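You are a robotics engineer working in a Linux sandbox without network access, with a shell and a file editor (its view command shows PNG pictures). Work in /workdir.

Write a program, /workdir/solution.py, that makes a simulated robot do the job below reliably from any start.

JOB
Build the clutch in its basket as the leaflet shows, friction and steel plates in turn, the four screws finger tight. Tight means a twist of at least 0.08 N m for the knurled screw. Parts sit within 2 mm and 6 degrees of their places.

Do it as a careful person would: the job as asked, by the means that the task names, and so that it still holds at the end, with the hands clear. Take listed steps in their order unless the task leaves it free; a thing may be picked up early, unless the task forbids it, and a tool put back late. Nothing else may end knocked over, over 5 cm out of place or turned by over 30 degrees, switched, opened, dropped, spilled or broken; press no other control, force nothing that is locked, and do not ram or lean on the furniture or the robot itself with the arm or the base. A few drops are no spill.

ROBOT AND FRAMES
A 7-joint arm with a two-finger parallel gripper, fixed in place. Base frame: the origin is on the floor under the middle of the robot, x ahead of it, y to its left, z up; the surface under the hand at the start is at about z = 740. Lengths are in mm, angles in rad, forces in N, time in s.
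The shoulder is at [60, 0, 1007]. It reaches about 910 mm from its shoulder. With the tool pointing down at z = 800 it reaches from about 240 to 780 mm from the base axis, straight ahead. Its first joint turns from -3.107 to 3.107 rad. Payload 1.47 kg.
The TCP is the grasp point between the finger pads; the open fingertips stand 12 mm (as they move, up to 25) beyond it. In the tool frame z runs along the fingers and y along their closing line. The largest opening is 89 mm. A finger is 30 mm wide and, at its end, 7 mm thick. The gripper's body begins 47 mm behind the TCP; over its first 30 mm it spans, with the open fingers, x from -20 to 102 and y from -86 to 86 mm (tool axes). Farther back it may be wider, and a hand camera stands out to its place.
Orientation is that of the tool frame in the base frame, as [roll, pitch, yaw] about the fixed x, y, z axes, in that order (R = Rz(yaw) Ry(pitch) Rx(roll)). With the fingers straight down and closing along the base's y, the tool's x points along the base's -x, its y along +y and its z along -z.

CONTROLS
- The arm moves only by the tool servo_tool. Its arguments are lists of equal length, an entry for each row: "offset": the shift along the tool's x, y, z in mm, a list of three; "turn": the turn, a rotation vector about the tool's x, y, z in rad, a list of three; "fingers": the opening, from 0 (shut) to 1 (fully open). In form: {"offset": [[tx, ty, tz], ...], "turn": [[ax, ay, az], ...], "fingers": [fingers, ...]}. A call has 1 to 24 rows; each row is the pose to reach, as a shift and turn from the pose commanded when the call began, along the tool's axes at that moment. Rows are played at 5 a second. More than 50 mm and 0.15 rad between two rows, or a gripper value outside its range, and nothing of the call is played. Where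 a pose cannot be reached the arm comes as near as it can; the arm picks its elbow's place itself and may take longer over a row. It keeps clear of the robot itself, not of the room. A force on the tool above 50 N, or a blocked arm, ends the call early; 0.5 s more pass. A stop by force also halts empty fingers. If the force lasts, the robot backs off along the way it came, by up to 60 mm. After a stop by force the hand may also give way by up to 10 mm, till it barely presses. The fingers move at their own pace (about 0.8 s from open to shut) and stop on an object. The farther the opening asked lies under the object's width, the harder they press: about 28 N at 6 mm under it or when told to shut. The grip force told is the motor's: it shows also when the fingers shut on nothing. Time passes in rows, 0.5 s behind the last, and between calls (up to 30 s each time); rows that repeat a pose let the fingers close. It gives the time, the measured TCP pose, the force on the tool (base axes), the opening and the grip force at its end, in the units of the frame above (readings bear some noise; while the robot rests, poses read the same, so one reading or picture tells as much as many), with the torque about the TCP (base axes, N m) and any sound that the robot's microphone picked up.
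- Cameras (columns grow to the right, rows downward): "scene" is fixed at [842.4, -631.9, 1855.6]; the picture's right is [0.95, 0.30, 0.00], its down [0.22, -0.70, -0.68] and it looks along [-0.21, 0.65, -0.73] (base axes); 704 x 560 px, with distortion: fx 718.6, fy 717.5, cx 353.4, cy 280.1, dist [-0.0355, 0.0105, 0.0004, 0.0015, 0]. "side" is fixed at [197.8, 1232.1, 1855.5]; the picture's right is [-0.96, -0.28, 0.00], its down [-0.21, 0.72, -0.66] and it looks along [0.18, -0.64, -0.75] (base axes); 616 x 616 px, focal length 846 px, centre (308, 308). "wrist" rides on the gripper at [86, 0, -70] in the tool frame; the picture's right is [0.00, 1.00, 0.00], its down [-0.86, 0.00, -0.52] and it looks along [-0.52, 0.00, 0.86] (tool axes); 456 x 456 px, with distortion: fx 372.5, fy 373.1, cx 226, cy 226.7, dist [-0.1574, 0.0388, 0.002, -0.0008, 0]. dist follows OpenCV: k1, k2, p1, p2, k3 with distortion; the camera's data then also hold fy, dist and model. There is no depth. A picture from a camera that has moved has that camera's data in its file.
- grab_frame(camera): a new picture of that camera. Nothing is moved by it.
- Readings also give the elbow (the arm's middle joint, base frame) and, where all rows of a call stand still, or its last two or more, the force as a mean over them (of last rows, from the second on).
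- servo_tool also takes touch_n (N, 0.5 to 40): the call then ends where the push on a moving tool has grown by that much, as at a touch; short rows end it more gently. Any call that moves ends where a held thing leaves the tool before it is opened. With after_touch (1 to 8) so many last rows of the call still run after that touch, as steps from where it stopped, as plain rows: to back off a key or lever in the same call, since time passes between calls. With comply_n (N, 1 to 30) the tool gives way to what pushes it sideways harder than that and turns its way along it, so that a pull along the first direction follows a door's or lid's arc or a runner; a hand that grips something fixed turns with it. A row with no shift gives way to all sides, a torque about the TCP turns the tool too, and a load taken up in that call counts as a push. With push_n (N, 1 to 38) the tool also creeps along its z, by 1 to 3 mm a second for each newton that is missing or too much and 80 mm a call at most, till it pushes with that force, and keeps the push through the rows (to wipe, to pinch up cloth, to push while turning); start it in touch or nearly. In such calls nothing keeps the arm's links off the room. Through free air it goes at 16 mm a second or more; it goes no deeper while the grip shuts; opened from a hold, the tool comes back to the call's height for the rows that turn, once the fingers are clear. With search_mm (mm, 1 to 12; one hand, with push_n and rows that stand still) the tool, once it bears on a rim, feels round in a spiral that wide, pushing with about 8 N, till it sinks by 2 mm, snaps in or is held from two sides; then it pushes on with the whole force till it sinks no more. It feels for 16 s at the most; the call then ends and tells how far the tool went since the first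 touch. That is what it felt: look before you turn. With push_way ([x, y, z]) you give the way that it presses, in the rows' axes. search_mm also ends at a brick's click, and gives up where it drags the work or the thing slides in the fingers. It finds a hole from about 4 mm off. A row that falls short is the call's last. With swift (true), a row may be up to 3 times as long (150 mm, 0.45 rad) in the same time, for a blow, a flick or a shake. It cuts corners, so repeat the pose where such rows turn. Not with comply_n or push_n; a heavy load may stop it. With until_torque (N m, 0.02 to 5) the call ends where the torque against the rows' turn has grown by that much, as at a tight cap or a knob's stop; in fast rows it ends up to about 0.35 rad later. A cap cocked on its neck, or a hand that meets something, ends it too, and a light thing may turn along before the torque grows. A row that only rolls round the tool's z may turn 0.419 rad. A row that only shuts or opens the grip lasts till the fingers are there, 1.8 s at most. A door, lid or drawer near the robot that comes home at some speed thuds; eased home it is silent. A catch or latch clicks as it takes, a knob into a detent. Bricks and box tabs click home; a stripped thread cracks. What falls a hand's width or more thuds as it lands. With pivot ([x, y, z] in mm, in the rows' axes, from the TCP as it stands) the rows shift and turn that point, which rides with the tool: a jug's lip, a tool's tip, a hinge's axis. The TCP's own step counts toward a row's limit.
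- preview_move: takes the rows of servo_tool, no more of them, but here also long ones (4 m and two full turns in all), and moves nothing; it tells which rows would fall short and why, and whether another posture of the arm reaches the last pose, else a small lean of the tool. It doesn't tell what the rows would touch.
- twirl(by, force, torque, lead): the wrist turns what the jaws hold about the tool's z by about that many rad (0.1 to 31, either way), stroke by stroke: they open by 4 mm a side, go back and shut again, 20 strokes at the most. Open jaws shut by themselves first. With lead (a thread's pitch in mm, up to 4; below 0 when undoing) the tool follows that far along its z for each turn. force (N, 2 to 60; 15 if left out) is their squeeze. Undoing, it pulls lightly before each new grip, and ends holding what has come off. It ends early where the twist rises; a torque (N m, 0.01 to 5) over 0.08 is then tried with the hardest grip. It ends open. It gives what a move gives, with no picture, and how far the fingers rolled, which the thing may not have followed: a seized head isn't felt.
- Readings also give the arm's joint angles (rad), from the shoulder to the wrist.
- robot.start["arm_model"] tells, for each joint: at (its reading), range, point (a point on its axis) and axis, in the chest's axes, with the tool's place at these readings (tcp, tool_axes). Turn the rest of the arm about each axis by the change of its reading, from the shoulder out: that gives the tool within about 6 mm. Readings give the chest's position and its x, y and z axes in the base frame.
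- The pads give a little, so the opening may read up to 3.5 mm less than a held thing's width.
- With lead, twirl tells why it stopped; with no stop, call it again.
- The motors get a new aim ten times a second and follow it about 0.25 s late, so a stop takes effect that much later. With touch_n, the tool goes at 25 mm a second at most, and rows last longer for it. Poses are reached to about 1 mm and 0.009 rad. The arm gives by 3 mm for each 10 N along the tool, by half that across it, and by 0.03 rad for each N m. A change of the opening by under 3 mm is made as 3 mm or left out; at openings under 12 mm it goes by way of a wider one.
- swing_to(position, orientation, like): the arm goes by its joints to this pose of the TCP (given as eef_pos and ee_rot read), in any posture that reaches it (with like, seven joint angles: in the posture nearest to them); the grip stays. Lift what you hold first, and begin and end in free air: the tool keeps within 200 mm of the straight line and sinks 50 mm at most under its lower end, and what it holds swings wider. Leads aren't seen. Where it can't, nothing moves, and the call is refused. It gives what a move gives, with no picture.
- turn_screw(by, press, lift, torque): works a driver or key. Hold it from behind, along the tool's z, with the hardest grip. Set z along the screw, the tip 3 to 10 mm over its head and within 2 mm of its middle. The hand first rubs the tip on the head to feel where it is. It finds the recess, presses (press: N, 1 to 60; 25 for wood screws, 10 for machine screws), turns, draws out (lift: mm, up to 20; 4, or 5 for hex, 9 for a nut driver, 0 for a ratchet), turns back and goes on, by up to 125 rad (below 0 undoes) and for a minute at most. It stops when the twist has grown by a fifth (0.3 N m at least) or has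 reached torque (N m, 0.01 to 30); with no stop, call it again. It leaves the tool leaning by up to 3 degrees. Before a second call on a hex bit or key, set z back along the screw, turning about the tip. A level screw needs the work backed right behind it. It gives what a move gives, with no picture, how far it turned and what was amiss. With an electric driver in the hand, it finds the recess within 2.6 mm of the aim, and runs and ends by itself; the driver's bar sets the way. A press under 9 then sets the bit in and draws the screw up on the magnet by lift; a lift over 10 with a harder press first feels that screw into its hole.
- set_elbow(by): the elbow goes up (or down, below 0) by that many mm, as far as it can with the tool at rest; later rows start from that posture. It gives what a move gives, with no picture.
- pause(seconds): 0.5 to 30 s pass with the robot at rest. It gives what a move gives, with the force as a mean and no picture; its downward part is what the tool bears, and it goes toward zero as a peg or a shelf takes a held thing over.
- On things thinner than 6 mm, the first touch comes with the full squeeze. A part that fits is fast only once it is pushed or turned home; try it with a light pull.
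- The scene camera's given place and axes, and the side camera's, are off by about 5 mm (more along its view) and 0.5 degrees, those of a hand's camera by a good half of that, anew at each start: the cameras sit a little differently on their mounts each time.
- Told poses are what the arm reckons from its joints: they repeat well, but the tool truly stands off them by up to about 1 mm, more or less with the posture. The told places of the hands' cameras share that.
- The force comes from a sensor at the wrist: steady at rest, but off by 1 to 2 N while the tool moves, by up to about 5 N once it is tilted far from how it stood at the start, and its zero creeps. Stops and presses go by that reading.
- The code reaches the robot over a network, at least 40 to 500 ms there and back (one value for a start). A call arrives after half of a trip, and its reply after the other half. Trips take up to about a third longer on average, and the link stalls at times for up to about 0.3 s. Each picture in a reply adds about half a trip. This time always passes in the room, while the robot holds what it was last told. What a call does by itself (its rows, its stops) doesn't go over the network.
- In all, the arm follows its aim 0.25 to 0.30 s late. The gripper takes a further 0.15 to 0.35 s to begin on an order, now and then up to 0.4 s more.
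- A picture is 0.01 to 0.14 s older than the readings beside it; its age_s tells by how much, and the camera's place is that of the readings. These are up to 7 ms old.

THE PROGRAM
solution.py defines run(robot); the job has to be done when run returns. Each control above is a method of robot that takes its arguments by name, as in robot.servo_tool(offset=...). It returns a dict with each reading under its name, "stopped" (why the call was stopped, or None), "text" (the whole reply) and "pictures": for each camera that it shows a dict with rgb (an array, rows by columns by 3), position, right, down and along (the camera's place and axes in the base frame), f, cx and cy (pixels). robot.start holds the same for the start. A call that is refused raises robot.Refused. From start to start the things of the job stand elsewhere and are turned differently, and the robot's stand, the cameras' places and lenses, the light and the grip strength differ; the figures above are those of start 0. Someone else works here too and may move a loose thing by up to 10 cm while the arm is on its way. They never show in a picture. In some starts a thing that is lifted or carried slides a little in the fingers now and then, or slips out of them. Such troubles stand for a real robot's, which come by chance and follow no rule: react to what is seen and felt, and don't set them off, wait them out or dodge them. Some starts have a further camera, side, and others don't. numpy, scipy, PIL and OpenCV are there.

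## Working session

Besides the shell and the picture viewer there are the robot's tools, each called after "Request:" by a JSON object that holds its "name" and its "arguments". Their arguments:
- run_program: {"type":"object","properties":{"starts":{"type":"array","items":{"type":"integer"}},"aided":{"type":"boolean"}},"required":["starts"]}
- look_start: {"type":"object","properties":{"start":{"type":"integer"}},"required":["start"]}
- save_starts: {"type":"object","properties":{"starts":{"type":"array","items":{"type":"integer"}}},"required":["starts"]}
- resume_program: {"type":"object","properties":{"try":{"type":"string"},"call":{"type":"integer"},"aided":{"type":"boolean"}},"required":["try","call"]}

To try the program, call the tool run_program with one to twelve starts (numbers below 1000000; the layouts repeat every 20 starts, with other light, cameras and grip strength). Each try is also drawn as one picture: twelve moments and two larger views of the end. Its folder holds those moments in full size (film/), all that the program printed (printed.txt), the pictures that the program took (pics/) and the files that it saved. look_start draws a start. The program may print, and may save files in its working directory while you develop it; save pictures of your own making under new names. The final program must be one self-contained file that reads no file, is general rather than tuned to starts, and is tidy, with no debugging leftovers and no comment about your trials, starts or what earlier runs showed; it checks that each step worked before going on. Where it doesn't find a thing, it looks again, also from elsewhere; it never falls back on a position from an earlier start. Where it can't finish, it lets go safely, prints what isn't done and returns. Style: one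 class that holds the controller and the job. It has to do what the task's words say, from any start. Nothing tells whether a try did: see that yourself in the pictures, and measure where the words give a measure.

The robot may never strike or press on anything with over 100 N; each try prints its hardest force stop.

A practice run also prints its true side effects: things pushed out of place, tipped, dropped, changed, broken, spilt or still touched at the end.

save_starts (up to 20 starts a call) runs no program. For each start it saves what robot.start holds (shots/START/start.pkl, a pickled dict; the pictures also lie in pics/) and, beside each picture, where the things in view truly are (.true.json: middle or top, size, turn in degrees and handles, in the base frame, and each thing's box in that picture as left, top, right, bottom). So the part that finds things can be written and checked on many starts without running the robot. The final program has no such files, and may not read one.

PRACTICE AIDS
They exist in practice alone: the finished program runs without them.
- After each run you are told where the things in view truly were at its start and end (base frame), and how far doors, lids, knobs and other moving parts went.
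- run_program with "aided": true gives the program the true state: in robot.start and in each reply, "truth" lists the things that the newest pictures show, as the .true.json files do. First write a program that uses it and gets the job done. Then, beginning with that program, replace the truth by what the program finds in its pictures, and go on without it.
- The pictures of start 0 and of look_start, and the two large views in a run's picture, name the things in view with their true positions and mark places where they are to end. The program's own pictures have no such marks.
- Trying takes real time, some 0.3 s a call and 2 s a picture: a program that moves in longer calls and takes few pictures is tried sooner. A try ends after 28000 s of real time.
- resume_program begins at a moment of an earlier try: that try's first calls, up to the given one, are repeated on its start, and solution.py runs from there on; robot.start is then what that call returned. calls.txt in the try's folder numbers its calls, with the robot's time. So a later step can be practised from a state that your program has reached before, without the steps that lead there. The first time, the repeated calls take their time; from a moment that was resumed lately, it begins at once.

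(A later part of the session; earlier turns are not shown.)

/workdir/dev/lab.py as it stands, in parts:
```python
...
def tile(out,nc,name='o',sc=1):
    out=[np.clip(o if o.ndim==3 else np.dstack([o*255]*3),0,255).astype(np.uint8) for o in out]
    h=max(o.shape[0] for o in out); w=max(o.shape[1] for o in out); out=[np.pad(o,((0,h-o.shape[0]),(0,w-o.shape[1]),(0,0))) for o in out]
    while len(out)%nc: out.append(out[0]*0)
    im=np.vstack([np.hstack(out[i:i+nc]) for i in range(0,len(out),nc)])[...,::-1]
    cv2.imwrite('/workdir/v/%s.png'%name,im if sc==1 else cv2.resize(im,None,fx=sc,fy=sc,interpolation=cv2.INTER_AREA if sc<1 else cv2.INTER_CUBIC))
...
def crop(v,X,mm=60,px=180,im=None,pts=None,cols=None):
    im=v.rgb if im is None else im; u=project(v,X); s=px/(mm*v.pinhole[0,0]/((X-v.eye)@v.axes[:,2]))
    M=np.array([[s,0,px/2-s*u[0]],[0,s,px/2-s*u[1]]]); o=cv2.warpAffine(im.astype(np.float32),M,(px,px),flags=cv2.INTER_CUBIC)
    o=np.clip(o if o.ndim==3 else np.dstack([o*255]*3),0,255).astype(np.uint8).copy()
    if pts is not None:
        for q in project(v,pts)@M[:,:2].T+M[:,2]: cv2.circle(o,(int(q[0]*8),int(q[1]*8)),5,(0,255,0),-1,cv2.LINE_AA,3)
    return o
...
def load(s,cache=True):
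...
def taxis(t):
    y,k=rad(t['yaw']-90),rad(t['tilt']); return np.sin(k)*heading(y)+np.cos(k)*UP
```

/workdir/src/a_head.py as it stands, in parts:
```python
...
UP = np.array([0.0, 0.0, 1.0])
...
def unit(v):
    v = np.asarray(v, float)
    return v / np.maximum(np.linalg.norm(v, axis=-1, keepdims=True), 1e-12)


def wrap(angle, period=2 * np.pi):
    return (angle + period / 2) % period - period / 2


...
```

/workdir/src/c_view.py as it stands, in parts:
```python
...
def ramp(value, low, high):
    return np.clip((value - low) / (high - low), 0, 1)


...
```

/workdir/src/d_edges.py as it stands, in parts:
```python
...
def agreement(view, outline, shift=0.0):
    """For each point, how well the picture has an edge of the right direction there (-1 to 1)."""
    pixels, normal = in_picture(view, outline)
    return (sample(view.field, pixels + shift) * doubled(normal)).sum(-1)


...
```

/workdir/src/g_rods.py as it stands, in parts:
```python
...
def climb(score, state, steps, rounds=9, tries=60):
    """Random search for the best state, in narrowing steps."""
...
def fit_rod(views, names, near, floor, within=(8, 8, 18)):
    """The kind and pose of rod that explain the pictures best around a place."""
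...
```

View /workdir/v/o.png

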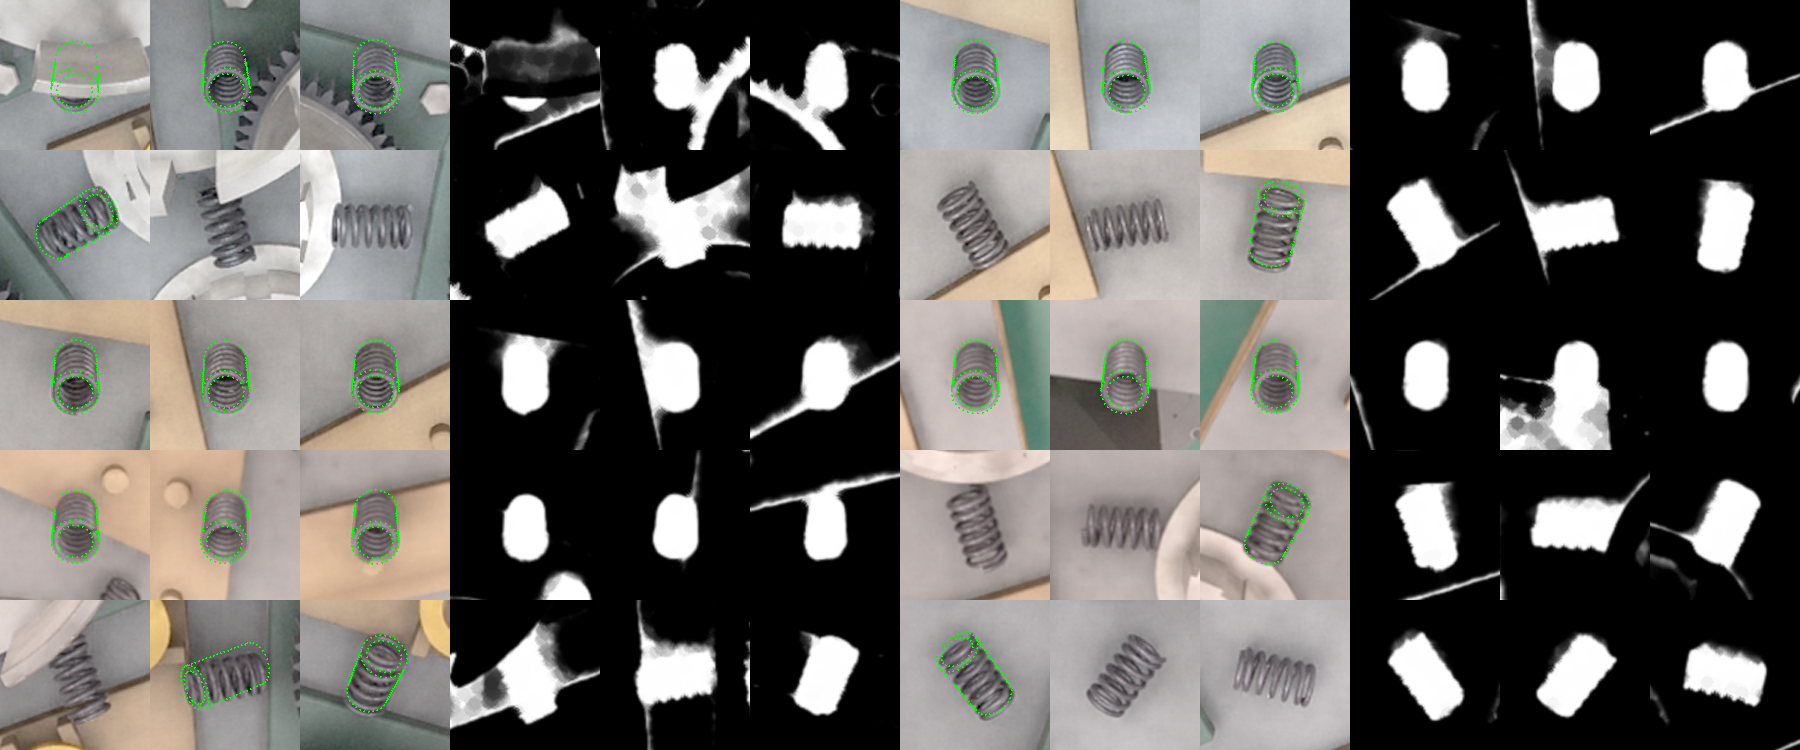

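```bash
cd /workdir; cat > dev/t3.py <<'EOF'
exec(open('/workdir/dev/lab.py').read())
def coil(S,view,hand=1,R=7.3,r=1.1,e=11.7,L=13.9,turns=7):
    t=np.arange(0,turns+.01,1/24); z=np.interp(t,[0,1,turns-1,turns],[-L,-e,e,L]); dz=np.gradient(z,2*np.pi*t)
    ax=unit(S[:,3:6]); u=unit(np.cross(ax,[.3,.1,1] if abs(ax[0,2])<.8 else [1,0,0])); w=np.cross(ax,u)*hand
    a=2*np.pi*t+S[:,6:7]; out=np.cos(a)[...,None]*u[:,None]+np.sin(a)[...,None]*w[:,None]; tan=-np.sin(a)[...,None]*u[:,None]+np.cos(a)[...,None]*w[:,None]
    P=S[:,None,:3]+R*out+z[:,None]*ax[:,None]; T=unit(R*tan+dz[:,None]*ax[:,None]); sight=unit(view.eye-P); n=np.cross(T,sight); ln=np.linalg.norm(n,axis=-1); n=unit(n)
    face=(out*sight).sum(-1)
    wt=np.maximum(ln,.6)*ramp(face,-.6,-.2)
    return np.concatenate([np.concatenate([P+s*r*n,T],-1) for s in (1,-1)],1),np.tile(wt,2),P
def sc(S,vs,**k):
    tot=0
    for v in vs:
        o,w,P=coil(S,v,**k); tot=tot+(agreement(v,o)*w).sum(1)/w.sum(1)
    return tot/len(vs)
out=[]
for s,i in ((20,2),(21,0),(22,2),(23,0),(23,1)):
    D=load(s); X=D.small[i][1]; T=min(D.T,key=lambda t:np.linalg.norm(t['centre']-X)); vs=[D.v['part%d_%d'%(i,j)] for j in range(3)]
    r=fit_rod(vs,['spring'],X+0.,D.table,(4,4,5)); 
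    for hand in (1,-1):
        R=[]; t=time.time()
        for rise in (-.3,0,.3):
          for ph in np.arange(4)*np.pi/2:
            a=unit(unit(r.axis*[1,1,0])+rise*UP)
            S=climb(lambda S:sc(S,vs,hand=hand),np.r_[r.place,a,ph],np.r_[.5,.5,.7,.04,.04,.1,.5],rounds=8,tries=40); R.append((sc(S[None],vs,hand=hand)[0],S))
        R.sort(key=lambda a:-a[0]); print(s,hand,taxis(T),time.time()-t)
        for q,S in R[:3]: print('    ',round(q,3),S[:3]-X-[0,0,D.table-740],unit(S[3:6]),round(np.degrees(np.arccos(abs(unit(S[3:6])@taxis(T)))),1),round(wrap(S[6]),2))
        if hand==1:
            for v in vs: o,w,P=coil(R[0][1][None],v); out.append(crop(v,X,44,300,np.sqrt(v.rgb/255)*330-50,pts=o[0,w[0]>.3,:3]))
tile(out,6)
EOF
python3 dev/t3.py
```

```text
20 1 [0.65 0.75 0.16] 1.3338961601257324
     0.386 [ 0.61 -0.88 -0.07] [-0.64 -0.76  0.14] 17.3 -0.64
     0.38 [ 0.77 -0.23  0.02] [-0.65 -0.76  0.11] 15.4 -1.53
     0.348 [ 0.93  0.47 -0.01] [-0.62 -0.77  0.12] 16.2 -2.59
20 -1 [0.65 0.75 0.16] 1.2294237613677979
     0.329 [ 1.4  -0.13 -0.59] [-0.6  -0.8  -0.05] 7.5 2.53
     0.323 [1.71 0.39 0.41] [-0.58 -0.81 -0.09] 6.3 1.67
     0.313 [ 0.61 -0.25  0.48] [-0.52 -0.85  0.1 ] 17.5 1.54
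21 1 [ 0.63 -0.78  0.  ] 1.2528142929077148
     0.466 [-0.79 -0.54  0.18] [-0.64  0.77  0.01] 0.8 0.53
     0.464 [-0.86 -0.32  0.28] [-0.63  0.77  0.01] 0.8 0.79
     0.461 [-0.96 -0.41 -0.05] [-0.63  0.77  0.01] 0.5 0.82
21 -1 [ 0.63 -0.78  0.  ] 1.25620436668396
     0.429 [-0.54  0.22 -0.69] [-0.64  0.76 -0.04] 2.7 2.13
     0.423 [-0.95  0.18 -0.55] [-0.65  0.75 -0.05] 3.5 2.34
     0.423 [-0.42 -0.07 -1.04] [-0.63  0.77 -0.08] 4.4 1.63
22 1 [ 0.66 -0.75  0.  ] 1.2948722839355469
     0.374 [-0.45 -1.2   0.33] [-0.66  0.75  0.01] 0.9 -0.31
     0.365 [-1.07 -0.52  0.39] [-0.67  0.74  0.01] 1.5 0.98
     0.36 [-0.37 -1.35 -1.32] [-0.66  0.74  0.16] 9.1 -0.77
22 -1 [ 0.66 -0.75  0.  ] 1.2766757011413574
     0.369 [ 0.41 -1.67 -0.58] [-0.66  0.74 -0.14] 8.2 -0.88
     0.369 [-0.07 -1.02  0.14] [-0.67  0.74 -0.09] 5.3 -0.08
     0.367 [-0.48 -1.04 -0.25] [-0.66  0.75 -0.08] 4.4 0.12
23 1 [-0.47  0.82  0.33] 1.5992186069488525
     0.433 [ 0.88  0.84 -1.09] [-0.68  0.66  0.3 ] 15.1 -0.2
     0.426 [-0.75  2.58 -1.31] [-0.71  0.67  0.22] 17.1 2.0
     0.424 [ 1.34  0.52 -2.37] [-0.71  0.68  0.19] 17.4 -1.73
23 -1 [-0.47  0.82  0.33] 1.3412411212921143
     0.398 [ 1.07  0.71 -1.2 ] [-0.67  0.68  0.3 ] 14.0 -2.0
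     0.386 [ 0.45  0.33 -0.16] [-0.73  0.65  0.2 ] 19.2 1.99
     0.373 [-0.11  1.23 -2.71] [-0.72  0.67  0.2 ] 18.3 1.46
23 1 [-1.   -0.05  0.  ] 1.2858476638793945
     0.445 [-0.16  0.59 -0.15] [-1.   -0.05 -0.01] 0.6 2.15
     0.445 [-0.08  0.55  0.12] [-1.   -0.07  0.  ] 0.8 2.07
     0.441 [-0.13  0.52 -0.35] [-1.   -0.06 -0.01] 0.7 2.17
23 -1 [-1.   -0.05  0.  ] 1.458200454711914
     0.362 [-0.34  0.54  0.12] [-1.   -0.05  0.06] 3.5 1.51
     0.36 [ 0.04  0.9  -0.13] [-1.   -0.07 -0.06] 3.5 1.87
     0.36 [-0.1   0.6   0.19] [-1.   -0.05  0.04] 2.3 1.26
```

View /workdir/v/o.png

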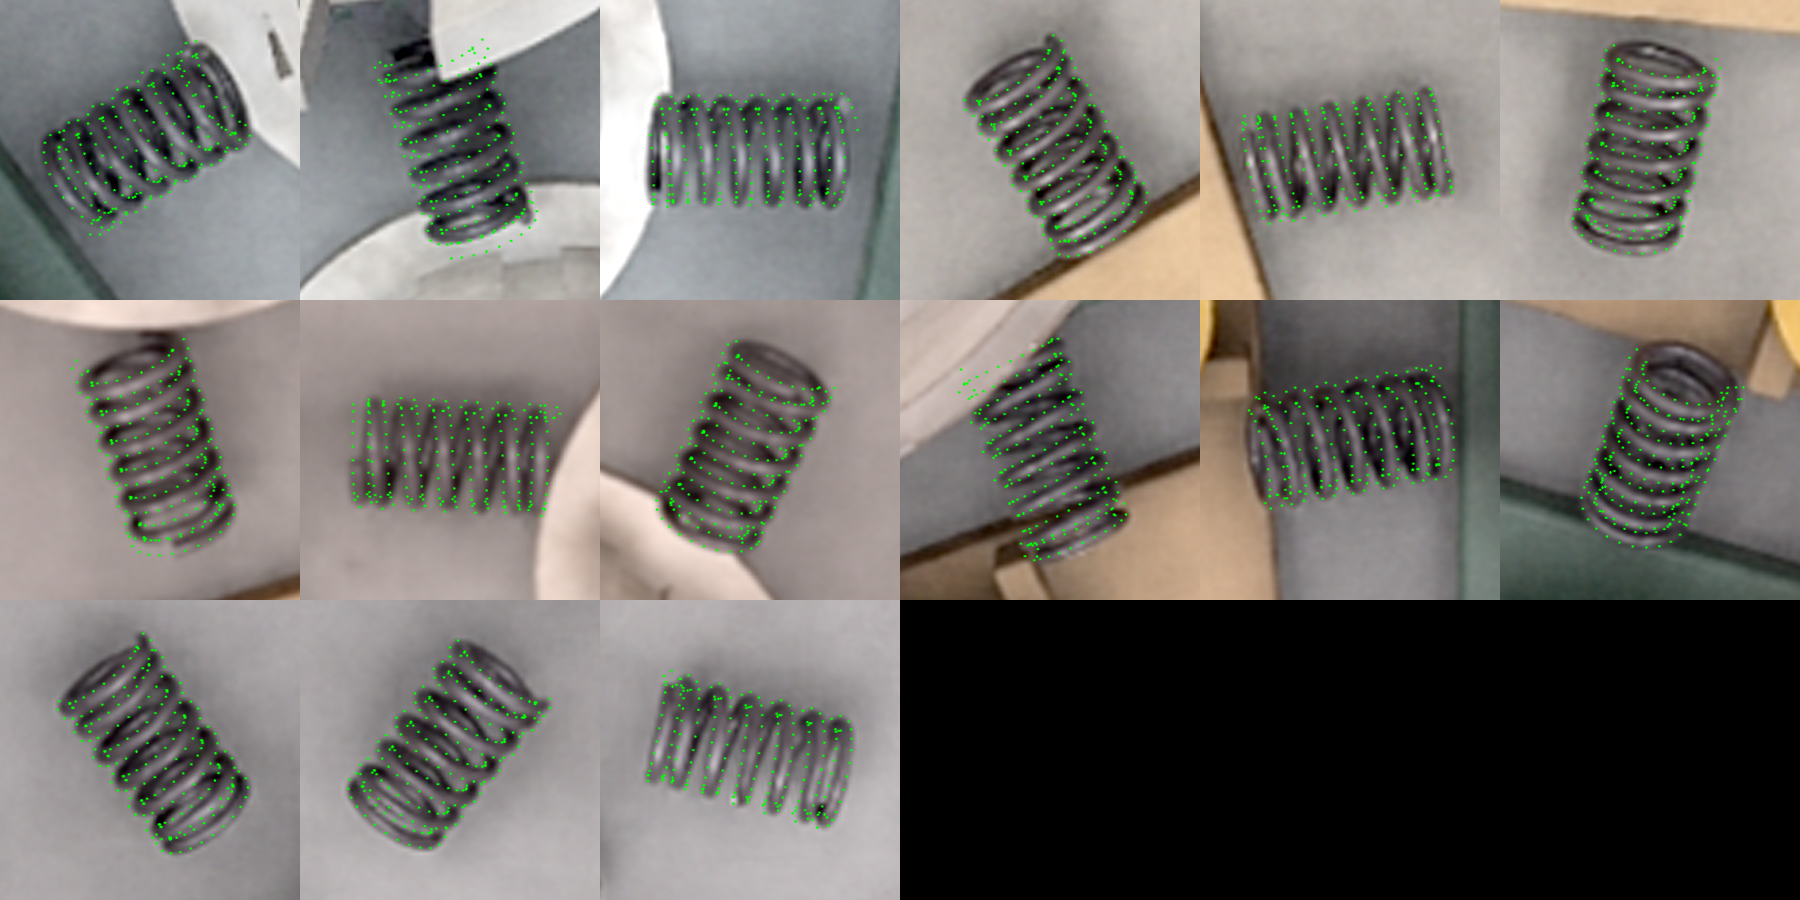

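```bash
cd /workdir; for f in e3 e4 e5 e6 e7 e8 e9; do echo "## $f"; cat dev/$f.py; done; ls runs/00[7-9]_start0 runs/01[0-9]_start0 | head -60; cut -c1-260 runs/009_start0/printed.txt | head -40
```

```text
## e3
def run(robot):
    b=Ctl(robot); b.verbose=True
    for az,r,z,rel,t in [(35,620,1100,0,31),(70,420,976,-30,31),(10,420,976,30,31),(10,420,920,-120,0),(35,640,920,120,0),(35,640,920,110,0),(35,635,920,110,0),(35,640,920,60,80),(35,640,920,-60,80),(35,500,920,-70,60),(0,850,900,0,42),(35,640,900,0,42),(60,400,920,0,-25)]:
        b.swing(SHOULDER*[1,1,0]+r*heading(rad(az))+z*UP,rad(az+rel),rad(t)); p=b.p.copy()
        b.line(b.p-40*UP); print('   ',b.p-p,b.joints); b.line(p)
    print(b.reply['text'])
## e4
def run(robot):
    b=Ctl(robot); b.bias=np.array([0.3,1.15,-0.5]); b.note(b.reply)
    C=np.array([587.0,362.0,0]); post=[C+26.95*heading(k*np.pi/2) for k in range(4)]
    # spring
    b.grip(32); S=[449,346,762.5]; h=held(0,0,17)
    hov(b,S,30,0,h,40); b.pic('s0'); at(b,S,30,0,h,touch_n=4,step=3); b.say('sp0'); b.grip(8,2); b.say('sp'); at(b,S,30,0,h,40); b.pic('s1')
    P=post[0]+[0,0,830+23]; hov(b,P,0,0,h,6); b.pic('s2'); at(b,P,0,0,h,-32,touch_n=4,step=3); b.say('sp down'); print(b.p+b.axes@h); b.pic('s3'); b.grip(26); b.line(b.p+60*UP); b.pic('s4')
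    # screw
    S=[366,210.7,754.5]; h=held(-6,0,6); b.grip(20)
    hov(b,S,90,-25,h,40); b.pic('a0'); at(b,S,90,-25,h,touch_n=4,step=3); b.say('a0'); b.grip(0,2); b.say('a'); at(b,S,90,-25,h,40); b.pic('a1')
    L=[440,215,748]; hov(b,L,90,65,h,15); b.pic('a2'); at(b,L,90,65,h,-2,touch_n=3,step=1.5); b.say('lay'); print(b.p+b.axes@h); b.pic('a3'); b.grip(24); b.pic('a4'); b.line(b.p+30*UP); b.pic('a5')
    h=held(-6,0,17); hov(b,np.array(L)+[0,9,0],90,-15,h,70); b.pic('a6'); hov(b,np.array(L)+[0,9,0],0,0,h,70); b.pic('a7')
## e5
def run(robot):
    b=Ctl(robot); b.bias=np.array([0.3,1.15,-0.5]); b.note(b.reply)
    C=np.array([587.0,362.0,0]); post=[C+26.95*heading(k*np.pi/2) for k in range(4)]
    b.grip(30); S=[440.2,226.2,747.7]; h=held(-9,-5.3,16.5)
    hov(b,S,99,-5,h,30); at(b,S,99,-5,h,touch_n=4,step=3); b.say('a0'); b.grip(0,2); b.say('a'); print(b.p+b.axes@h); at(b,S,99,-5,h,40); tru(b,'a1')
    P=post[0]+[0,0,830+15.7]; hov(b,P,95,85,h,6); tru(b,'a2'); at(b,P,95,85,h,-11,touch_n=3,step=1); b.say('down'); print(b.p+b.axes@h-P); tru(b,'a3')
    b.grip(26); tru(b,'a4'); b.line(b.p+40*UP); tru(b,'a5')
    h=held(0,0,16.5); hov(b,P,0,0,h,30); tru(b,'a6')
## e6
def run(robot):
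    b=Ctl(robot); b.bias=np.array([0.3,1.15,-0.5]); b.note(b.reply)
    C=np.array([587.0,362.0,0]); post=[C+26.95*heading(k*np.pi/2) for k in range(4)]
    P=post[0]+[0,0,841]; h=held(0,0,16.5); b.grip(25)
    at(b,P,0,0,h,touch_n=3,step=3); b.say('down')
    for i in range(5):
        t=time.time(); c=b.reply['clock']
        b.note(robot.twirl(by=14,force=15,torque=.12,lead=1.0)); b.say('tw'); print(b.reply['clock']-c,time.time()-t,b.joints); tru(b,'t%d'%i)
        if b.reply['stopped']: print(b.reply['text']); break
    print(b.reply.keys())
## e7
def run(robot):
    b=Ctl(robot); b.bias=np.array([0.3,1.15,-0.5]); b.note(b.reply)
    C=np.array([587.0,362.0,0]); post=[C+26.95*heading(k*np.pi/2) for k in range(4)]
    P=post[0]+[0,0,837.5+25]; b.grip(22); az=bearing(P)
    def roll(by,dz,gap,step=.41,pre=0,**kw):
        n=int(np.ceil(abs(by)/step)); f=np.r_[np.zeros(pre),np.arange(1,n+1)/n]
        d=b.axes.T@(np.array([P[0],P[1],P[2]+dz])-b.p) if 0 else np.array([0,0,dz])
        t=time.time(); c=b.reply['clock']; y=yaw_and_tilt(b.axes)[0]
        b.note(robot.servo_tool(offset=[(d*k).tolist() for k in f],turn=[[0,0,by*k] for k in f],fingers=[gap/88.8]*len(f),**kw)); b.say('roll %.1f/%.1f'%(b.reply['clock']-c,time.time()-t)); print('    ',b.joints)
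    t=time.time(); b.swing(P+8*UP,az+2.75,0); print('swing',time.time()-t); b.line(P,touch_n=3,step=3); b.say('down')
    for i in range(8):
        try: roll(5.5,0.87 if i%2 else 0,11,pre=2,until_torque=.1)
        except robot.Refused as e: print('refused',e); roll(5.5,0,11,pre=2,until_torque=.1)
        if b.reply['stopped']: break
        roll(-5.5,0,22,pre=2); tru(b,'t%d'%i); 
        b.line(P,tool_axes(az+2.75,0),settle=0)
    b.still(3); b.say('rest'); tru(b,'u')
    for k in range(4):
        roll(.1,0,11,step=.05,pre=0)
    tru(b,'v')
## e8
def run(robot):
    b=Ctl(robot); b.bias=np.array([0.3,1.15,-0.5]); b.note(b.reply); t0=time.time()
    C=np.array([587.0,362.0,0]); post=[C+26.95*heading(k*np.pi/2) for k in range(4)]
    P=post[0]+[0,0,832+25]; b.grip(24); b.line(b.p+15*UP,settle=0)
    b.swing(P+20*UP,rad(15),0); b.line(P,touch_n=3,step=3); b.say('down'); b.grip(0,1); b.still(2); b.say('shut')
    for k in range(5):
        b.note(robot.servo_tool(offset=[[0,0,0]]*3,turn=[[0,0,.03]]*3,fingers=[0]*3)); print(k,np.degrees(yaw_and_tilt(b.axes)).round(1),b.reply['ft_torque'],b.reply['wrist_force'],b.gap,b.reply['stopped'],b.reply.get('sound')); tru(b,'k')
        if abs(b.reply['ft_torque'][2])>.22: break
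    b.grip(24); tru(b,'k'); b.line(b.p+40*UP); print(time.time()-t0)
    b.grip(30); S=[360,269,763]; h=held(0,0,17)
    hov(b,S,120,0,h,30); at(b,S,120,0,h,touch_n=4,step=3); b.grip(8,1); b.say('sp'); at(b,S,120,0,h,40); tru(b,'s1')
    P=post[2]+[1.3,0,830+23]; hov(b,P,0,0,h,4); tru(b,'s2'); at(b,P,0,0,h,-10,touch_n=4,step=3); b.say('sp down'); tru(b,'s3'); b.grip(26); b.line(b.p+40*UP); tru(b,'s4'); print(time.time()-t0)
    S=np.array([524,297,748])-5*heading(rad(49)); h=held(0,-5,17)
    hov(b,S,49,0,h,30); at(b,S,49,0,h,touch_n=4,step=3); b.say('sl0'); b.grip(8,1); b.say('sl'); at(b,S,49,0,h,40); tru(b,'l1')
    P=post[3]+[0,0,830+10]; hov(b,P,90,88,h,8); tru(b,'l2'); at(b,P,90,88,h,-6,touch_n=4,step=2); b.say('sl down'); tru(b,'l3'); b.grip(22); b.line(b.p+40*UP); tru(b,'l4'); print(time.time()-t0)
## e9
def run(robot):
    b=Ctl(robot); b.bias=np.array([0.3,1.15,-0.5]); b.note(b.reply); t0=time.time()
    C=np.array([587.0,362.0,0]); post=[C+26.95*heading(k*np.pi/2) for k in range(4)]
    P=post[0]+[0,0,832+25]
    def show(tag):
        o=b.reply; tr=[(t['centre'],t['yaw']) for t in b.pic('k')['truth'] if t['name'] in('knurled screw','clutch hub') and np.linalg.norm(np.array(t['centre'])-b.p)<70]
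        print(tag,np.degrees(yaw_and_tilt(b.axes)).round(1),b.p[2],o['ft_torque'],o['wrist_force'],b.gap,(o['stopped'] or '')[:150],o.get('sound'),tr)
    b.hop(P+15*UP,rad(25),0,safe=880); b.grip(24); b.line(P,touch_n=3,step=3); show('down')
    b.note(robot.twirl(by=.8,force=30,torque=.15,lead=1.0)); show('twirl'); print(b.reply['text'][-200:])
    for T in (.12,.16,.2,.25):
        b.grip(22); b.line(P,tool_axes(rad(25),0)); b.grip(0)
        b.note(robot.servo_tool(offset=[[0,0,0]]*9,turn=[[0,0,.1*(k+1)] for k in range(9)],fingers=[0]*9,until_torque=T)); show('T%.2f'%T)
    b.grip(24); show('end'); b.line(b.p+40*UP); print(time.time()-t0)
runs/007_start0:
calls.txt
f1.pkl
f2.pkl
f3.pkl
f4.pkl
f5.pkl
film
film.png
h1.pkl
h2.pkl
h3.pkl
pics
printed.txt
s1.pkl
s2.pkl
s3.pkl
s4.pkl
s5.pkl
solution.py
w1.pkl
w2.pkl
w3.pkl

runs/008_start0:
calls.txt
f0.pkl
f1.pkl
f2.pkl
f3.pkl
f4.pkl
f5.pkl
film
film.png
pics
printed.txt
s1.pkl
s2.pkl
s3.pkl
s4.pkl
s5.pkl
solution.py

runs/009_start0:
calls.txt
f0.pkl
f1.pkl
f2.pkl
f3.pkl
f4.pkl
f5.pkl
film
film.png
pics
printed.txt
s1.pkl
s2.pkl
s3.pkl
s4.pkl
s5.pkl
s0 p [694.2 108.6 770.3] F [-0.2, -0.2, 0.1] T [0.03, -0.02, -0.01] gap 67.2 0.1  []
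steel 71 p [694.2 108.6 770.2] F [-0.2, -0.1, 0.3] T [0.02, -0.03, -0.01] gap 71.2 0.1  ['mean force: [-0.25, -0.1, 0.23]']
steel 74 p [694.5 107.8 770.3] F [-0.4, 0.0, 0.0] T [0.0, -0.06, -0.01] gap 73.6 0.1  ['mean force: [-0.29, -0.09, 0.01]']
steel 77 p [694.4 107.8 769.9] F [-0.1, 0.0, -0.4] T [0.02, -0.01, -0.01] gap 77.2 0.0  ['mean force: [-0.17, -0.07, -0.19]']
steel 80 p [694.4 108.2 769.7] F [-0.1, 0.0, -0.3] T [0.01, -0.01, -0.01] gap 79.6 0.0  ['mean force: [-0.11, 0.02, -0.28]']
steel 84 p [694.4 108.2 769.5] F [-0.2, -0.1, -0.2] T [0.02, -0.03, -0.01] gap 84.0 0.1  ['mean force: [-0.09, -0.02, -0.28]']
steel 88 p [694.4 108.2 769.4] F [-0.2, -0.1, -0.3] T [0.03, -0.01, -0.01] gap 88.8 0.1  ['mean force: [-0.1, -0.02, -0.28]']
steel up p [692.9 108.6 860.2] F [-0.3, -0.1, -0.3] T [0.03, -0.03, 0.01] gap 88.8 0.0  []
s down p [585.6 361.6 826.6] F [0.1, -0.1, 0.0] T [0.02, 0.02, 0.0] gap 88.8 0.1  []
rel p [586.7 361.6 828.8] F [-0.1, -0.3, 0.2] T [0.06, 0.01, 0.0] gap 84.8 0.0  ['mean force: [-0.04, -0.2, 0.19]']
f0 p [283.7 417.4 770. ] F [0.0, -0.1, 0.0] T [0.02, 0.0, 0.01] gap 70.0 0.1  []
fric 75 p [283.2 416.8 769.5] F [-0.1, -0.3, -0.1] T [0.04, -0.01, 0.0] gap 74.4 0.1  ['mean force: [-0.22, -0.29, 0.0]']
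fric 78 p [283.2 416.8 769.4] F [-0.3, -0.3, -0.2] T [0.04, -0.04, 0.01] gap 78.0 0.1  ['mean force: [-0.2, -0.28, -0.07]']
fric 81 p [283.2 416.8 769.3] F [-0.1, -0.2, -0.1] T [0.03, 0.0, 0.0] gap 80.4 0.1  ['mean force: [-0.22, -0.3, -0.08]']
fric 84 p [283.2 416.8 769.2] F [-0.3, -0.3, -0.2] T [0.03, -0.03, 0.0] gap 84.8 0.1  ['mean force: [-0.23, -0.31, -0.05]']
fric 88 p [283.2 416.8 769.1] F [-0.3, -0.3, 0.0] T [0.05, -0.03, 0.0] gap 89.2 0.1  ['mean force: [-0.24, -0.28, -0.05]']
fric up p [283.3 416.6 860.7] F [0.1, -0.3, -0.1] T [0.03, -0.01, 0.0] gap 89.2 0.1  []
f down p [587.  361.8 827.9] F [-0.2, -0.3, -0.1] T [0.05, -0.03, 0.0] gap 89.2 0.1  []
rel p [586.8 362.  830.1] F [-0.2, -0.3, 0.0] T [0.05, -0.02, 0.01] gap 85.6 0.1  ['mean force: [-0.27, -0.29, 0.13]']
```

```bash
cd /workdir; for r in 007 008 009 010 011; do echo "## $r"; sed -n '/^def run/,$p' runs/${r}_start0/solution.py | cut -c1-260; done; cut -c1-150 runs/010_start0/printed.txt | head -50; cut -c1-170 runs/011_start0/printed.txt | head -30;  cut -c1-200 runs/018_start0/printed.txt runs/019_start0/printed.txt| head -30
```

```text
## 007
def run(robot):
    b=C(robot); X,Y=586.8,361.75
    b.move([400,330,1050],down(np.radians(130)))
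    print(robot.preview_move(offset=[[0,0,100],[-600,0,100]],turn=[[0,0,0],[0,0,1]],fingers=[1,1]))
    b.over(X,Y,45); b.grip(2); b.z(836); b.z(824,touch_n=3,step=1); b.say('shaft touch'); b.take(robot.pause(seconds=.5)); b.say(' ');print(b.p[2]-tip(b.o['finger_gap']))
    b.z(870); b.over(X+20,Y-20,45);b.grip(40); b.z(815); b.z(804,touch_n=3,step=1); b.say('floor touch');print(b.p[2]-tip(b.o['finger_gap']))
    b.z(870); b.grip(48)
    b.over(502.5,458.5,135); b.z(754.5+tip(38)); b.say('w0'); b.grip(32,2); b.say('washer'); b.z(860); b.pic('w1')
    b.over(X,Y,135); b.z(835); b.pic('w2'); b.z(805,touch_n=4,step=3); b.say('w down'); b.z(b.p[2]+1); b.grip(46); b.z(870); b.pic('w3')
    b.grip(74); b.over(473.03,243.67,38.05+45); b.z(767.5+tip(63)); b.say('h0'); b.grip(50,2); b.say('hub'); b.z(900); b.still(); b.say('hub up'); b.pic('h1')
    b.over(X,Y,44.6+45,900); b.z(857); b.pic('h2'); b.z(832,touch_n=5,step=2); b.say('h down')
    b.still(2,push_n=10,search_mm=3); b.say('h search'); b.grip(72); b.z(890); b.pic('h3')
    b.grip(60); b.over(397.3,522.3,-13.2+90); b.z(754.8+tip(73)); b.say('f0'); b.grip(82,2); b.say('fric'); b.pic('f1'); b.z(860); b.say('fric up'); b.pic('f2')
    b.over(X,Y,44.6+45); b.z(845); b.pic('f3'); b.z(828,touch_n=3,step=1); b.say('f down'); b.z(b.p[2]+2); b.pic('f4'); b.grip(68,2); b.say('rel'); b.z(880); b.pic('f5')
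    b.grip(60); b.over(693.85,109.0,-46.6+90); b.z(754.8+tip(73)); b.say('s0'); b.grip(82,2); b.say('steel'); b.pic('s1'); b.z(860); b.say('steel up'); b.pic('s2')
    b.over(X,Y,44.6); b.z(845); b.pic('s3'); b.z(828,touch_n=3,step=1); b.say('s down'); b.z(b.p[2]+2); b.pic('s4'); b.grip(68,2); b.say('rel'); b.z(880); b.pic('s5')
## 008
def run(robot):
    b=C(robot); X,Y=586.8,361.75
    b.grip(66); b.over(397.3,522.3,-13.2+135); b.pic('f0'); b.z(754.3+tip(73)); b.say('f0'); b.grip(78,2); b.say('fric'); b.pic('f1'); b.z(860); b.say('fric up'); b.pic('f2')
    b.over(X,Y,44.6+45); b.z(845); b.pic('f3'); b.z(828,touch_n=3,step=1); b.say('f down'); b.z(b.p[2]+2); b.pic('f4'); b.grip(68,2); b.say('rel'); b.z(880); b.pic('f5')
    b.grip(64); b.over(693.85,109.0,-46.6); b.z(754.3+tip(73)); b.say('s0'); b.grip(78,2); b.say('steel'); b.pic('s1'); b.z(860); b.say('steel up'); b.pic('s2')
    b.over(X,Y,44.6); b.z(845); b.pic('s3'); b.z(828,touch_n=3,step=1); b.say('s down'); b.z(b.p[2]+2); b.pic('s4'); b.grip(68,2); b.say('rel'); b.z(880); b.pic('s5')
## 009
def run(robot):
    b=C(robot); X,Y=586.8,361.75
    b.grip(66); b.over(693.85,109.0,-46.6); b.z(752.5+tip(75)); b.say('s0')
    for g in (71,74,77,80,84,88): b.grip(g,2); b.say('steel %d'%g)
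    b.pic('s1'); b.z(860); b.say('steel up'); b.pic('s2')
    b.over(X,Y,44.6); b.z(845); b.pic('s3'); b.z(828,touch_n=3,step=1); b.say('s down'); b.z(b.p[2]+2); b.pic('s4'); b.grip(b.o['finger_gap']-4,2); b.say('rel'); b.z(880); b.pic('s5')
    b.grip(70); b.over(283.3,417.2,-21+135+22.5); b.pic('f0'); b.z(753+tip(77)); b.say('f0')
    for g in (75,78,81,84,88): b.grip(g,2); b.say('fric %d'%g)
    b.pic('f1'); b.z(860); b.say('fric up'); b.pic('f2')
    b.over(X,Y,44.6+22.5); b.z(845); b.pic('f3'); b.z(828,touch_n=3,step=1); b.say('f down'); b.z(b.p[2]+2); b.pic('f4'); b.grip(b.o['finger_gap']-4,2); b.say('rel'); b.z(880); b.pic('f5')
## 010
def run(robot):
    b=C(robot); X,Y=586.8,361.75
    def plate(n,x,y,a,yaw,t,steel,put):
        h,w=corner_hold(t,4,79); rr=np.sqrt(46.2**2-w*w); g0=2*(rr-7); h,w=corner_hold(t,4,g0+4); print(n,h,w,g0)
        R=ori(yaw,t); b.grip(g0-9); hov(b,[x,y,756.3],R,h,840); b.pic(n+'0'); at(b,[x,y,756.3],R,h,12); at(b,[x,y,756.3],R,h,2.0,touch_n=3,step=4); b.say('dn')
        b.grip(g0-3); at(b,[x,y,756.3],R,h,0,g=(g0+5)/88.8,hold=2); b.say('grip'); b.pic(n+'1'); at(b,[x,y,756.3],R,h,40); b.say('up'); 
        R=ori(put,t); b.move(b.p*[.9,.9,1]+[0,0,40]); hov(b,[X,Y,0],R,h,880); at(b,[X,Y,830],R,h); b.pic(n+'2'); at(b,[X,Y,812],R,h,touch_n=3,step=1); b.say('touch'); print((b.p+R@h)); b.move(b.p+[0,0,2.5],R); b.pic(n+'3')
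        b.grip(g0-3,2); b.say('rel'); b.move(b.p+[0,0,50],R); b.pic(n+'4')
    plate('a',908,110.8,-32,-32+15+30,42,1,44.6-15)
    plate('b',183.5,524.6,-25,-25+135+22.5,0,0,44.6+22.5)
    plate('c',795,2.8,-39,-39+15+60,15,1,44.6+15)
    plate('d',298.3,630.8,-17,-17+135+22.5,0,0,44.6+22.5)
    R=ori(28,18); h=np.array([-3,0,17.]); b.grip(30); hov(b,[726,386.8,776],R,h,850); b.pic('p0'); at(b,[726,386.8,776],R,h); b.pic('p1'); b.grip(4,2); b.say('pin'); at(b,[726,386.8,776],R,h,70); b.pic('p2')
    hov(b,[X,Y,0],R,h,900); at(b,[X,Y,850],R,h); b.pic('p3'); at(b,[X,Y,820],R,h,touch_n=4,step=2); b.say('pin down'); print(b.p+R@h); b.grip(20); b.move(b.p+[0,0,40],R); b.pic('p4')
    R=ori(25,15); h,w=corner_hold(15,3.5,24); h[0]=-4; print(h); b.grip(36); hov(b,[719.2,318.2,768.8],R,h,850); at(b,[719.2,318.2,768.8],R,h,8); at(b,[719.2,318.2,768.8],R,h,0,touch_n=3,step=2); b.say('b0'); b.move(b.p+[0,0,.5],R); b.grip(18,2); b.say('bear')
    R=ori(44.6,15); hov(b,[X,Y,0],R,h,900); at(b,[X,Y,850],R,h); b.pic('q2'); at(b,[X,Y,808],R,h,touch_n=4,step=2); b.say('bear down'); print(b.p+R@h); b.move(b.p+[0,0,1],R); b.grip(28); b.move(b.p+[0,0,50],R); b.pic('q3')
## 011
def run(robot):
    b=C(robot); X,Y=586.8,361.75; b.g=.3
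    def views(name,t,dist,ye,z=900):
        for y,e in ye:
            d=np.array([np.cos(np.radians(y)),np.sin(np.radians(y)),0])
            al=-d*np.cos(np.radians(e))+[0,0,-np.sin(np.radians(e))]
            p,R=look_pose(t,al,dist,np.cross([0,0,-1],d))
            b.move([b.p[0],b.p[1],max(z,b.p[2])]); b.move([p[0],p[1],z],R); o=b.move(p,R); b.pic('%s_%d_%d'%(name,y,e))
    b.move(b.p+[0,0,20],g=1)
    views('asm',[X,Y,820],170,[(45,70)],920)
    R=ori(48.35,24); h,w=corner_hold(24,4,22); h=np.array([-6,0,19.]); print((R@([[-13,0,24.0]]-h).T).T); P=[806.7,216.8,772.5]
    b.grip(36); hov(b,P,R,h,850); at(b,P,R,h,15);b.pic('pp0'); at(b,P,R,h,0,touch_n=3,step=2); b.say('pp0'); b.grip(12,2); b.say('pp'); at(b,P,R,h,60); b.still(); b.say('up'); b.pic('pp1')
    b.move(b.p+[-60,0,60]); R=ori(44.6,24); hov(b,[X,Y,0],R,h,900); at(b,[X,Y,865],R,h); b.pic('pp2'); at(b,[X,Y,820],R,h,touch_n=5,step=2); b.say('pp down'); print(b.p+R@h); b.grip(30); b.move(b.p+[0,0,50],R,g=1)
    views('top',[X,Y,820],170,[(45,85),(-45,55)],920)
    views('scr',[366,211,751],140,[(-60,80),(-60,50),(120,55),(-100,30)])
    views('scr2',[542,82,751],140,[(10,80),(-80,50),(100,40)])
    views('spr',[449,346,755],150,[(-45,85),(-45,45),(130,55)])
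    views('spl',[524,297,749],150,[(-45,75),(-140,55),(130,65)])
    views('blk',[620,215,767],260,[(-45,85),(-45,50),(130,55)],960)
    views('str',[420,370,750],260,[(-45,85),(135,50)],960)
    views('bas',[X,Y,760],200,[(170,35),(-100,35)],960)
a [-10.93   0.    11.07] 5.473583263924791 77.74922095043385
dn p [909.  110.4 779.4] F [0.0, 0.3, 0.6] T [0.06, 0.03, 0.03] gap 68.4 0.4 stopped in row 3: the force on the tool changed by as much a []
grip p [909.  111.  772.8] F [0.2, -0.2, 1.4] T [0.02, -0.01, 0.02] gap 82.3 0.0  ['mean force: [0.1, -0.17, 1.17]']
SHORT [909. 111. 812.] [907.3  110.75 806.4 ] [0.241, 1.318, -0.269, 0.74, 0.595, 0.412, -0.421]
up p [907.3 110.8 806.4] F [0.1, 0.0, -2.2] T [0.01, -0.04, 0.0] gap 82.0 0.0  []
SHORT [817. 100. 846.] [817.1  100.05 850.  ] [0.243, 0.812, -0.082, 1.515, 0.73, 0.099, -0.716]
touch p [587.9 362.  832.2] F [0.0, 0.0, 0.7] T [-0.03, 0.02, 0.01] gap 82.3 0.0 stopped in row 20: the force on the tool changed by as much  []
[587.28 361.7  816.66]
rel p [587.5 362.  834.8] F [0.0, -0.1, -0.3] T [0.03, 0.01, 0.02] gap 75.1 0.1  ['mean force: [-0.14, -0.2, 0.06]']
b [ 0.    0.   12.21] 15.0 73.394278988959
dn p [182.9 524.8 769.9] F [-0.1, 0.0, 0.8] T [0.02, -0.01, 0.0] gap 64.0 0.0  []
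grip p [183.9 524.2 768.7] F [-0.3, -0.3, 0.1] T [0.05, -0.03, 0.0] gap 77.5 0.1  ['mean force: [-0.27, -0.26, 0.25]']
up p [182.7 524.6 807.8] F [-0.7, -0.1, 0.0] T [0.01, -0.06, 0.01] gap 77.5 0.0  []
touch p [587.2 361.6 827.8] F [-0.4, -0.1, 1.3] T [0.04, 0.0, 0.01] gap 77.5 0.1 stopped in row 17: the force on the tool changed by as much  []
[587.2  361.65 815.59]
rel p [587.5 361.  830.2] F [-0.2, 0.1, 2.1] T [0.04, 0.0, -0.04] gap 70.8 0.1  ['mean force: [-0.25, 0.2, 1.55]']
c [-5.75  0.   12.73] 9.57519653688922 76.39370799519057
dn p [796.9   4.2 772.8] F [-0.5, 0.2, 1.4] T [-0.03, -0.04, 0.0] gap 67.6 0.0  []
grip p [797.1   4.  770.7] F [-0.1, -0.1, -0.1] T [0.01, 0.01, 0.0] gap 82.0 0.0  ['mean force: [-0.18, -0.03, -0.33]']
up p [795.8   3.4 808.6] F [-0.2, -0.2, -0.5] T [0.03, -0.01, 0.01] gap 82.0 0.0  []
touch p [588.3 364.3 829.2] F [0.2, -0.2, 1.6] T [0.01, 0.06, 0.01] gap 81.6 0.0 stopped in row 20: the force on the tool changed by as much  []
[587.16 362.4  815.41]
rel p [587.7 364.5 832.5] F [-0.9, -0.2, 3.7] T [-0.01, 0.03, -0.01] gap 74.0 1.6  ['mean force: [-0.75, -0.15, 2.95]']
SHORT [588. 365. 882.] [587.6  364.05 879.4 ] [0.84, 0.522, -0.316, 1.686, 0.394, 0.757, -0.712]
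d [ 0.    0.   12.21] 15.0 73.394278988959
dn p [297.7 630.  769.8] F [0.0, 0.3, 2.0] T [-0.01, 0.01, 0.0] gap 64.3 0.1  []
grip p [298.5 631.  768.5] F [-0.2, -0.1, 0.1] T [0.02, -0.01, 0.0] gap 78.8 0.2  ['mean force: [-0.19, -0.13, 0.2]']
up p [298.3 629.2 807.2] F [-0.1, -0.2, 0.2] T [0.05, -0.01, 0.0] gap 78.8 0.1  []
SHORT [587. 362. 842.] [587.6  361.85 845.5 ] [0.833, 0.724, -0.325, 1.395, 0.246, 1.065, -0.705]
touch p [585.9 361.5 827.8] F [-0.5, -0.3, 1.0] T [0.02, -0.01, 0.0] gap 79.2 0.3 stopped in row 18: the force on the tool changed by as much  []
[585.9  361.55 815.59]
rel p [586.7 360.8 830.3] F [0.0, 0.0, 0.9] T [0.02, -0.01, -0.02] gap 71.2 0.6  ['mean force: [-0.13, -0.05, 0.67]']
pin p [723.7 385.8 793.1] F [0.1, -0.3, 0.4] T [0.02, 0.05, 0.02] gap 9.6 23.2  ['mean force: [0.02, -0.11, 0.45]']
pin down p [584.2 360.8 841.9] F [-0.5, -0.2, 1.1] T [0.01, 0.03, 0.01] gap 9.6 23.5 stopped in row 16: the force on the tool changed by as much  []
[586.32 361.98 824.8 ]
[-4.    0.   22.66]
b0 p [717.7 317.  792.8] F [0.0, 0.0, 0.6] T [-0.01, 0.06, 0.0] gap 35.5 0.1  []
bear p [717.7 317.  792.7] F [0.0, 0.1, 0.6] T [-0.03, 0.04, -0.01] gap 24.0 21.6  ['mean force: [-0.03, 0.0, 0.51]']
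bear down p [585.4 361.  850.3] F [-0.6, -0.3, 1.5] T [0.02, 0.04, 0.01] gap 24.0 21.2 stopped in row 15: the force on the tool changed by as much  []
[586.82 362.45 827.38]
[[-2.9  -3.26 -7.41]]
SHORT [805. 215. 850.] [806.2  216.85 852.6 ] [0.321, 1.018, -0.187, 0.955, 0.52, 0.874, -0.876]
pp0 p [805.6 215.2 794.3] F [0.0, -0.3, 3.0] T [0.0, 0.05, 0.01] gap 36.0 0.2  []
pp p [806.3 214.8 795. ] F [-1.1, -0.2, 4.0] T [-0.09, 0.08, 0.04] gap 24.0 27.7  ['mean force: [-0.73, -0.23, 4.01]']
SHORT [805. 215. 852.] [804.4  214.95 849.  ] [0.311, 1.021, -0.171, 0.953, 0.497, 0.883, -0.866]
up p [804.5 215.2 849.3] F [0.1, 0.1, -1.2] T [-0.03, 0.05, 0.01] gap 24.0 28.2  ['mean force: [0.12, 0.09, -1.11]']
pp down p [585.1 361.  848.4] F [-1.1, -0.8, 0.7] T [-0.03, 0.04, 0.01] gap 24.0 28.2 stopped in row 22: the force on the tool changed by as much  []
[586.7  362.53 828.6 ]
SHORT [364. 199. 801.] [363.8  201.45 896.7 ] [1.869, -2.023, -1.234, 2.691, -1.501, 1.632, -3.06]
SHORT [364. 201. 900.] [363.4  202.45 896.9 ] [1.873, -2.021, -1.234, 2.691, -1.503, 1.63, -3.056]
SHORT [512.  77. 900.] [363.5  202.45 898.1 ] [1.883, -2.011, -1.227, 2.686, -1.496, 1.634, -3.061]
SHORT [512.  77. 793.] [363.2  202.85 897.9 ] [1.894, -2.009, -1.222, 2.684, -1.497, 1.642, -3.056]
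SHORT [541.  88. 900.] [364.5  203.35 898.9 ] [1.911, -2.011, -1.208, 2.674, -1.496, 1.658, -3.06]
SHORT [541.  88. 802.] [365.4  202.75 898.  ] [1.92, -2.019, -1.206, 2.665, -1.496, 1.674, -3.06]
SHORT [507. 314. 803.] [512.2  319.85 823.2 ] [2.777, -1.463, -1.484, 1.868, -1.688, 1.758, 2.281]
SHORT [512. 320. 900.] [508.7  318.85 879.1 ] [2.875, -1.368, -1.417, 1.716, -1.548, 1.918, 2.201]
SHORT [527. 300. 900.] [525.2  300.55 898.  ] [3.06, -0.417, -2.391, 1.829, -0.354, 0.997, 3.065]
SHORT [527. 300. 808.] [525.6  298.35 888.7 ] [3.044, -0.428, -2.388, 1.852, -0.353, 0.963, 3.065]
SHORT [526. 298. 900.] [525.7  297.15 889.5 ] [3.035, -0.424, -2.386, 1.855, -0.342, 0.958, 3.072]
SHORT [533. 286. 900.] [525.   295.75 890.5 ] [3.061, -0.407, -2.419, 1.862, -0.316, 0.953, 3.063]
SHORT [533. 286. 806.] [525.6  294.15 890.2 ] [3.047, -0.403, -2.416, 1.869, -0.302, 0.942, 3.06]
SHORT [526. 294. 960.] [525.5  292.85 891.  ] [3.046, -0.4, -2.416, 1.871, -0.298, 0.944, 3.068]
SHORT [403. 387. 960.] [410.   382.75 960.6 ] [3.065, -0.88, -1.567, 1.742, -1.204, 1.796, 2.302]
SHORT [403. 387. 908.] [409.6  382.95 952.6 ] [3.061, -0.911, -1.557, 1.756, -1.23, 1.799, 2.339]
SHORT [410. 383. 960.] [410.4  381.75 954.5 ] [3.06, -0.904, -1.557, 1.756, -1.227, 1.801, 2.353]
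SHORT [577. 306. 960.] [569.5  315.25 959.6 ] [2.567, -1.562, -1.199, 1.798, -1.506, 1.522, -3.061]
SHORT [577. 306. 845.] [569.5  315.25 958.6 ] [2.595, -1.637, -1.143, 1.799, -1.571, 1.593, -3.058]
down p [613.8 361.4 857.5] yt [15.  -0.1] F [0.2, 0.2, 0.1] T [-0.02, 0.06, -0.01] gap 24.8 0.0  []
shut p [613.7 362.  856.6] yt [15.  -0.2] F [-0.3, 0.8, 0.4] T [-0.01, 0.04, -0.02] gap 15.6 27.8  []
0 [13.6 -0.2] [-0.02, 0.03, 0.04] [0.3, -0.6, 0.1] 15.6 None None
    k [('c', [614.0, 361.0, 814.0], 22.0, 0), ('k', [614.0, 360.0, 829.0], 113.0, 0)]
1 [11.7 -0.2] [0.0, 0.06, 0.07] [0.5, -0.6, 0.0] 15.6 None None
    k [('c', [614.0, 361.0, 815.0], 22.0, 1), ('k', [613.0, 361.0, 830.0], 113.0, 1)]
2 [10.  -0.2] [-0.03, 0.05, 0.08] [0.2, -0.4, -0.2] 15.6 None None
    k [('c', [614.0, 361.0, 815.0], 22.0, 0), ('k', [613.0, 360.0, 830.0], 113.0, 0)]
3 [8.2 0.2] [-0.03, 0.08, 0.07] [0.2, -0.3, -0.2] 15.6 None None
    k [('c', [614.0, 361.0, 815.0], 22.0, 1), ('k', [613.0, 360.0, 830.0], 113.0, 1)]
4 [6.5 0.2] [0.0, 0.03, 0.11] [0.7, -0.3, -0.2] 15.6 None None
    k [('c', [614.0, 361.0, 815.0], 22.0, 1), ('k', [613.0, 360.0, 830.0], 113.0, 1)]
    k [('c', [614.0, 361.0, 814.0], 22.0, 0), ('k', [614.0, 361.0, 829.0], 114.0, 0)]
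61.65286207199097
sp p [360.  269.4 787.7] yt [120.2  -0.4] F [0.3, 0.1, 0.3] T [-0.02, 0.06, 0.0] gap 16.8 24.0  []
    s1 [('c', [360.0, 268.0, 796.0], 86.0, 1)]
    s2 [('c', [614.0, 361.0, 814.0], 22.0, 0), ('c', [561.0, 361.0, 849.0], -34.0, 1), ('k', [614.0, 361.0, 829.0], 114.0, 0)]
sp down p [561.3 362.3 877. ] yt [-0.2  0. ] F [0.3, 0.1, 0.3] T [-0.01, 0.06, -0.01] gap 16.8 23.6 stopped in row 5: the force on the tool changed by as much as was asked; the commanded pose now lies
    s3 [('c', [614.0, 361.0, 814.0], 22.0, 0), ('c', [562.0, 361.0, 844.0], -34.0, 1), ('k', [614.0, 361.0, 829.0], 114.0, 0)]
    s4 [('c', [561.0, 361.0, 814.0], -36.0, 0), ('k', [614.0, 361.0, 829.0], 114.0, 0)]
85.00691246986389
sl0 p [521.  293.2 769. ] yt [48.7  0.1] F [0.7, 0.3, 1.5] T [0.03, 0.0, -0.04] gap 25.9 0.0  []
sl p [520.7 293.  768.9] yt [48.7  0.1] F [-1.0, -0.7, 2.2] T [0.23, -0.21, 0.03] gap 16.8 22.0  []
    l1 [('c', [524.0, 296.0, 788.0], 139.0, 90), ('c', [561.0, 361.0, 814.0], -36.0, 0), ('k', [510.0, 380.0, 758.0], -163.0, 93)]
    l2 [('c', [614.0, 361.0, 814.0], 22.0, 0), ('c', [586.0, 335.0, 853.0], 166.0, 178), ('c', [561.0, 361.0, 814.0], -36.0, 0), ('k', [614.0, 361.0, 829.0], 114.0, 0)]
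sl down p [587.  315.2 834.7] yt [90.  88.1] F [1.6, -0.1, -0.6] T [0.14, 0.02, 0.22] gap 16.8 22.0  []
    l3 [('c', [614.0, 361.0, 814.0], 22.0, 0), ('c', [587.0, 335.0, 840.0], 166.0, 178), ('c', [561.0, 361.0, 814.0], -36.0, 0), ('k', [614.0, 361.0, 829.0], 114.0, 0)]
    l4 [('c', [614.0, 361.0, 814.0], 22.0, 0), ('c', [587.0, 334.0, 814.0], 169.0, 180), ('c', [560.0, 361.0, 814.0], -36.0, 0), ('k', [614.0, 361.0, 829.0], 114.0, 0)]
110.50555872917175
down [24.8 -0.3] 857.4 [0.0, 0.06, 0.0] [0.2, 0.0, 0.2] 24.8  None [([586.0, 361.0, 809.0], -134.0), ([613.0, 361.0, 829.0], 114.0)]
```

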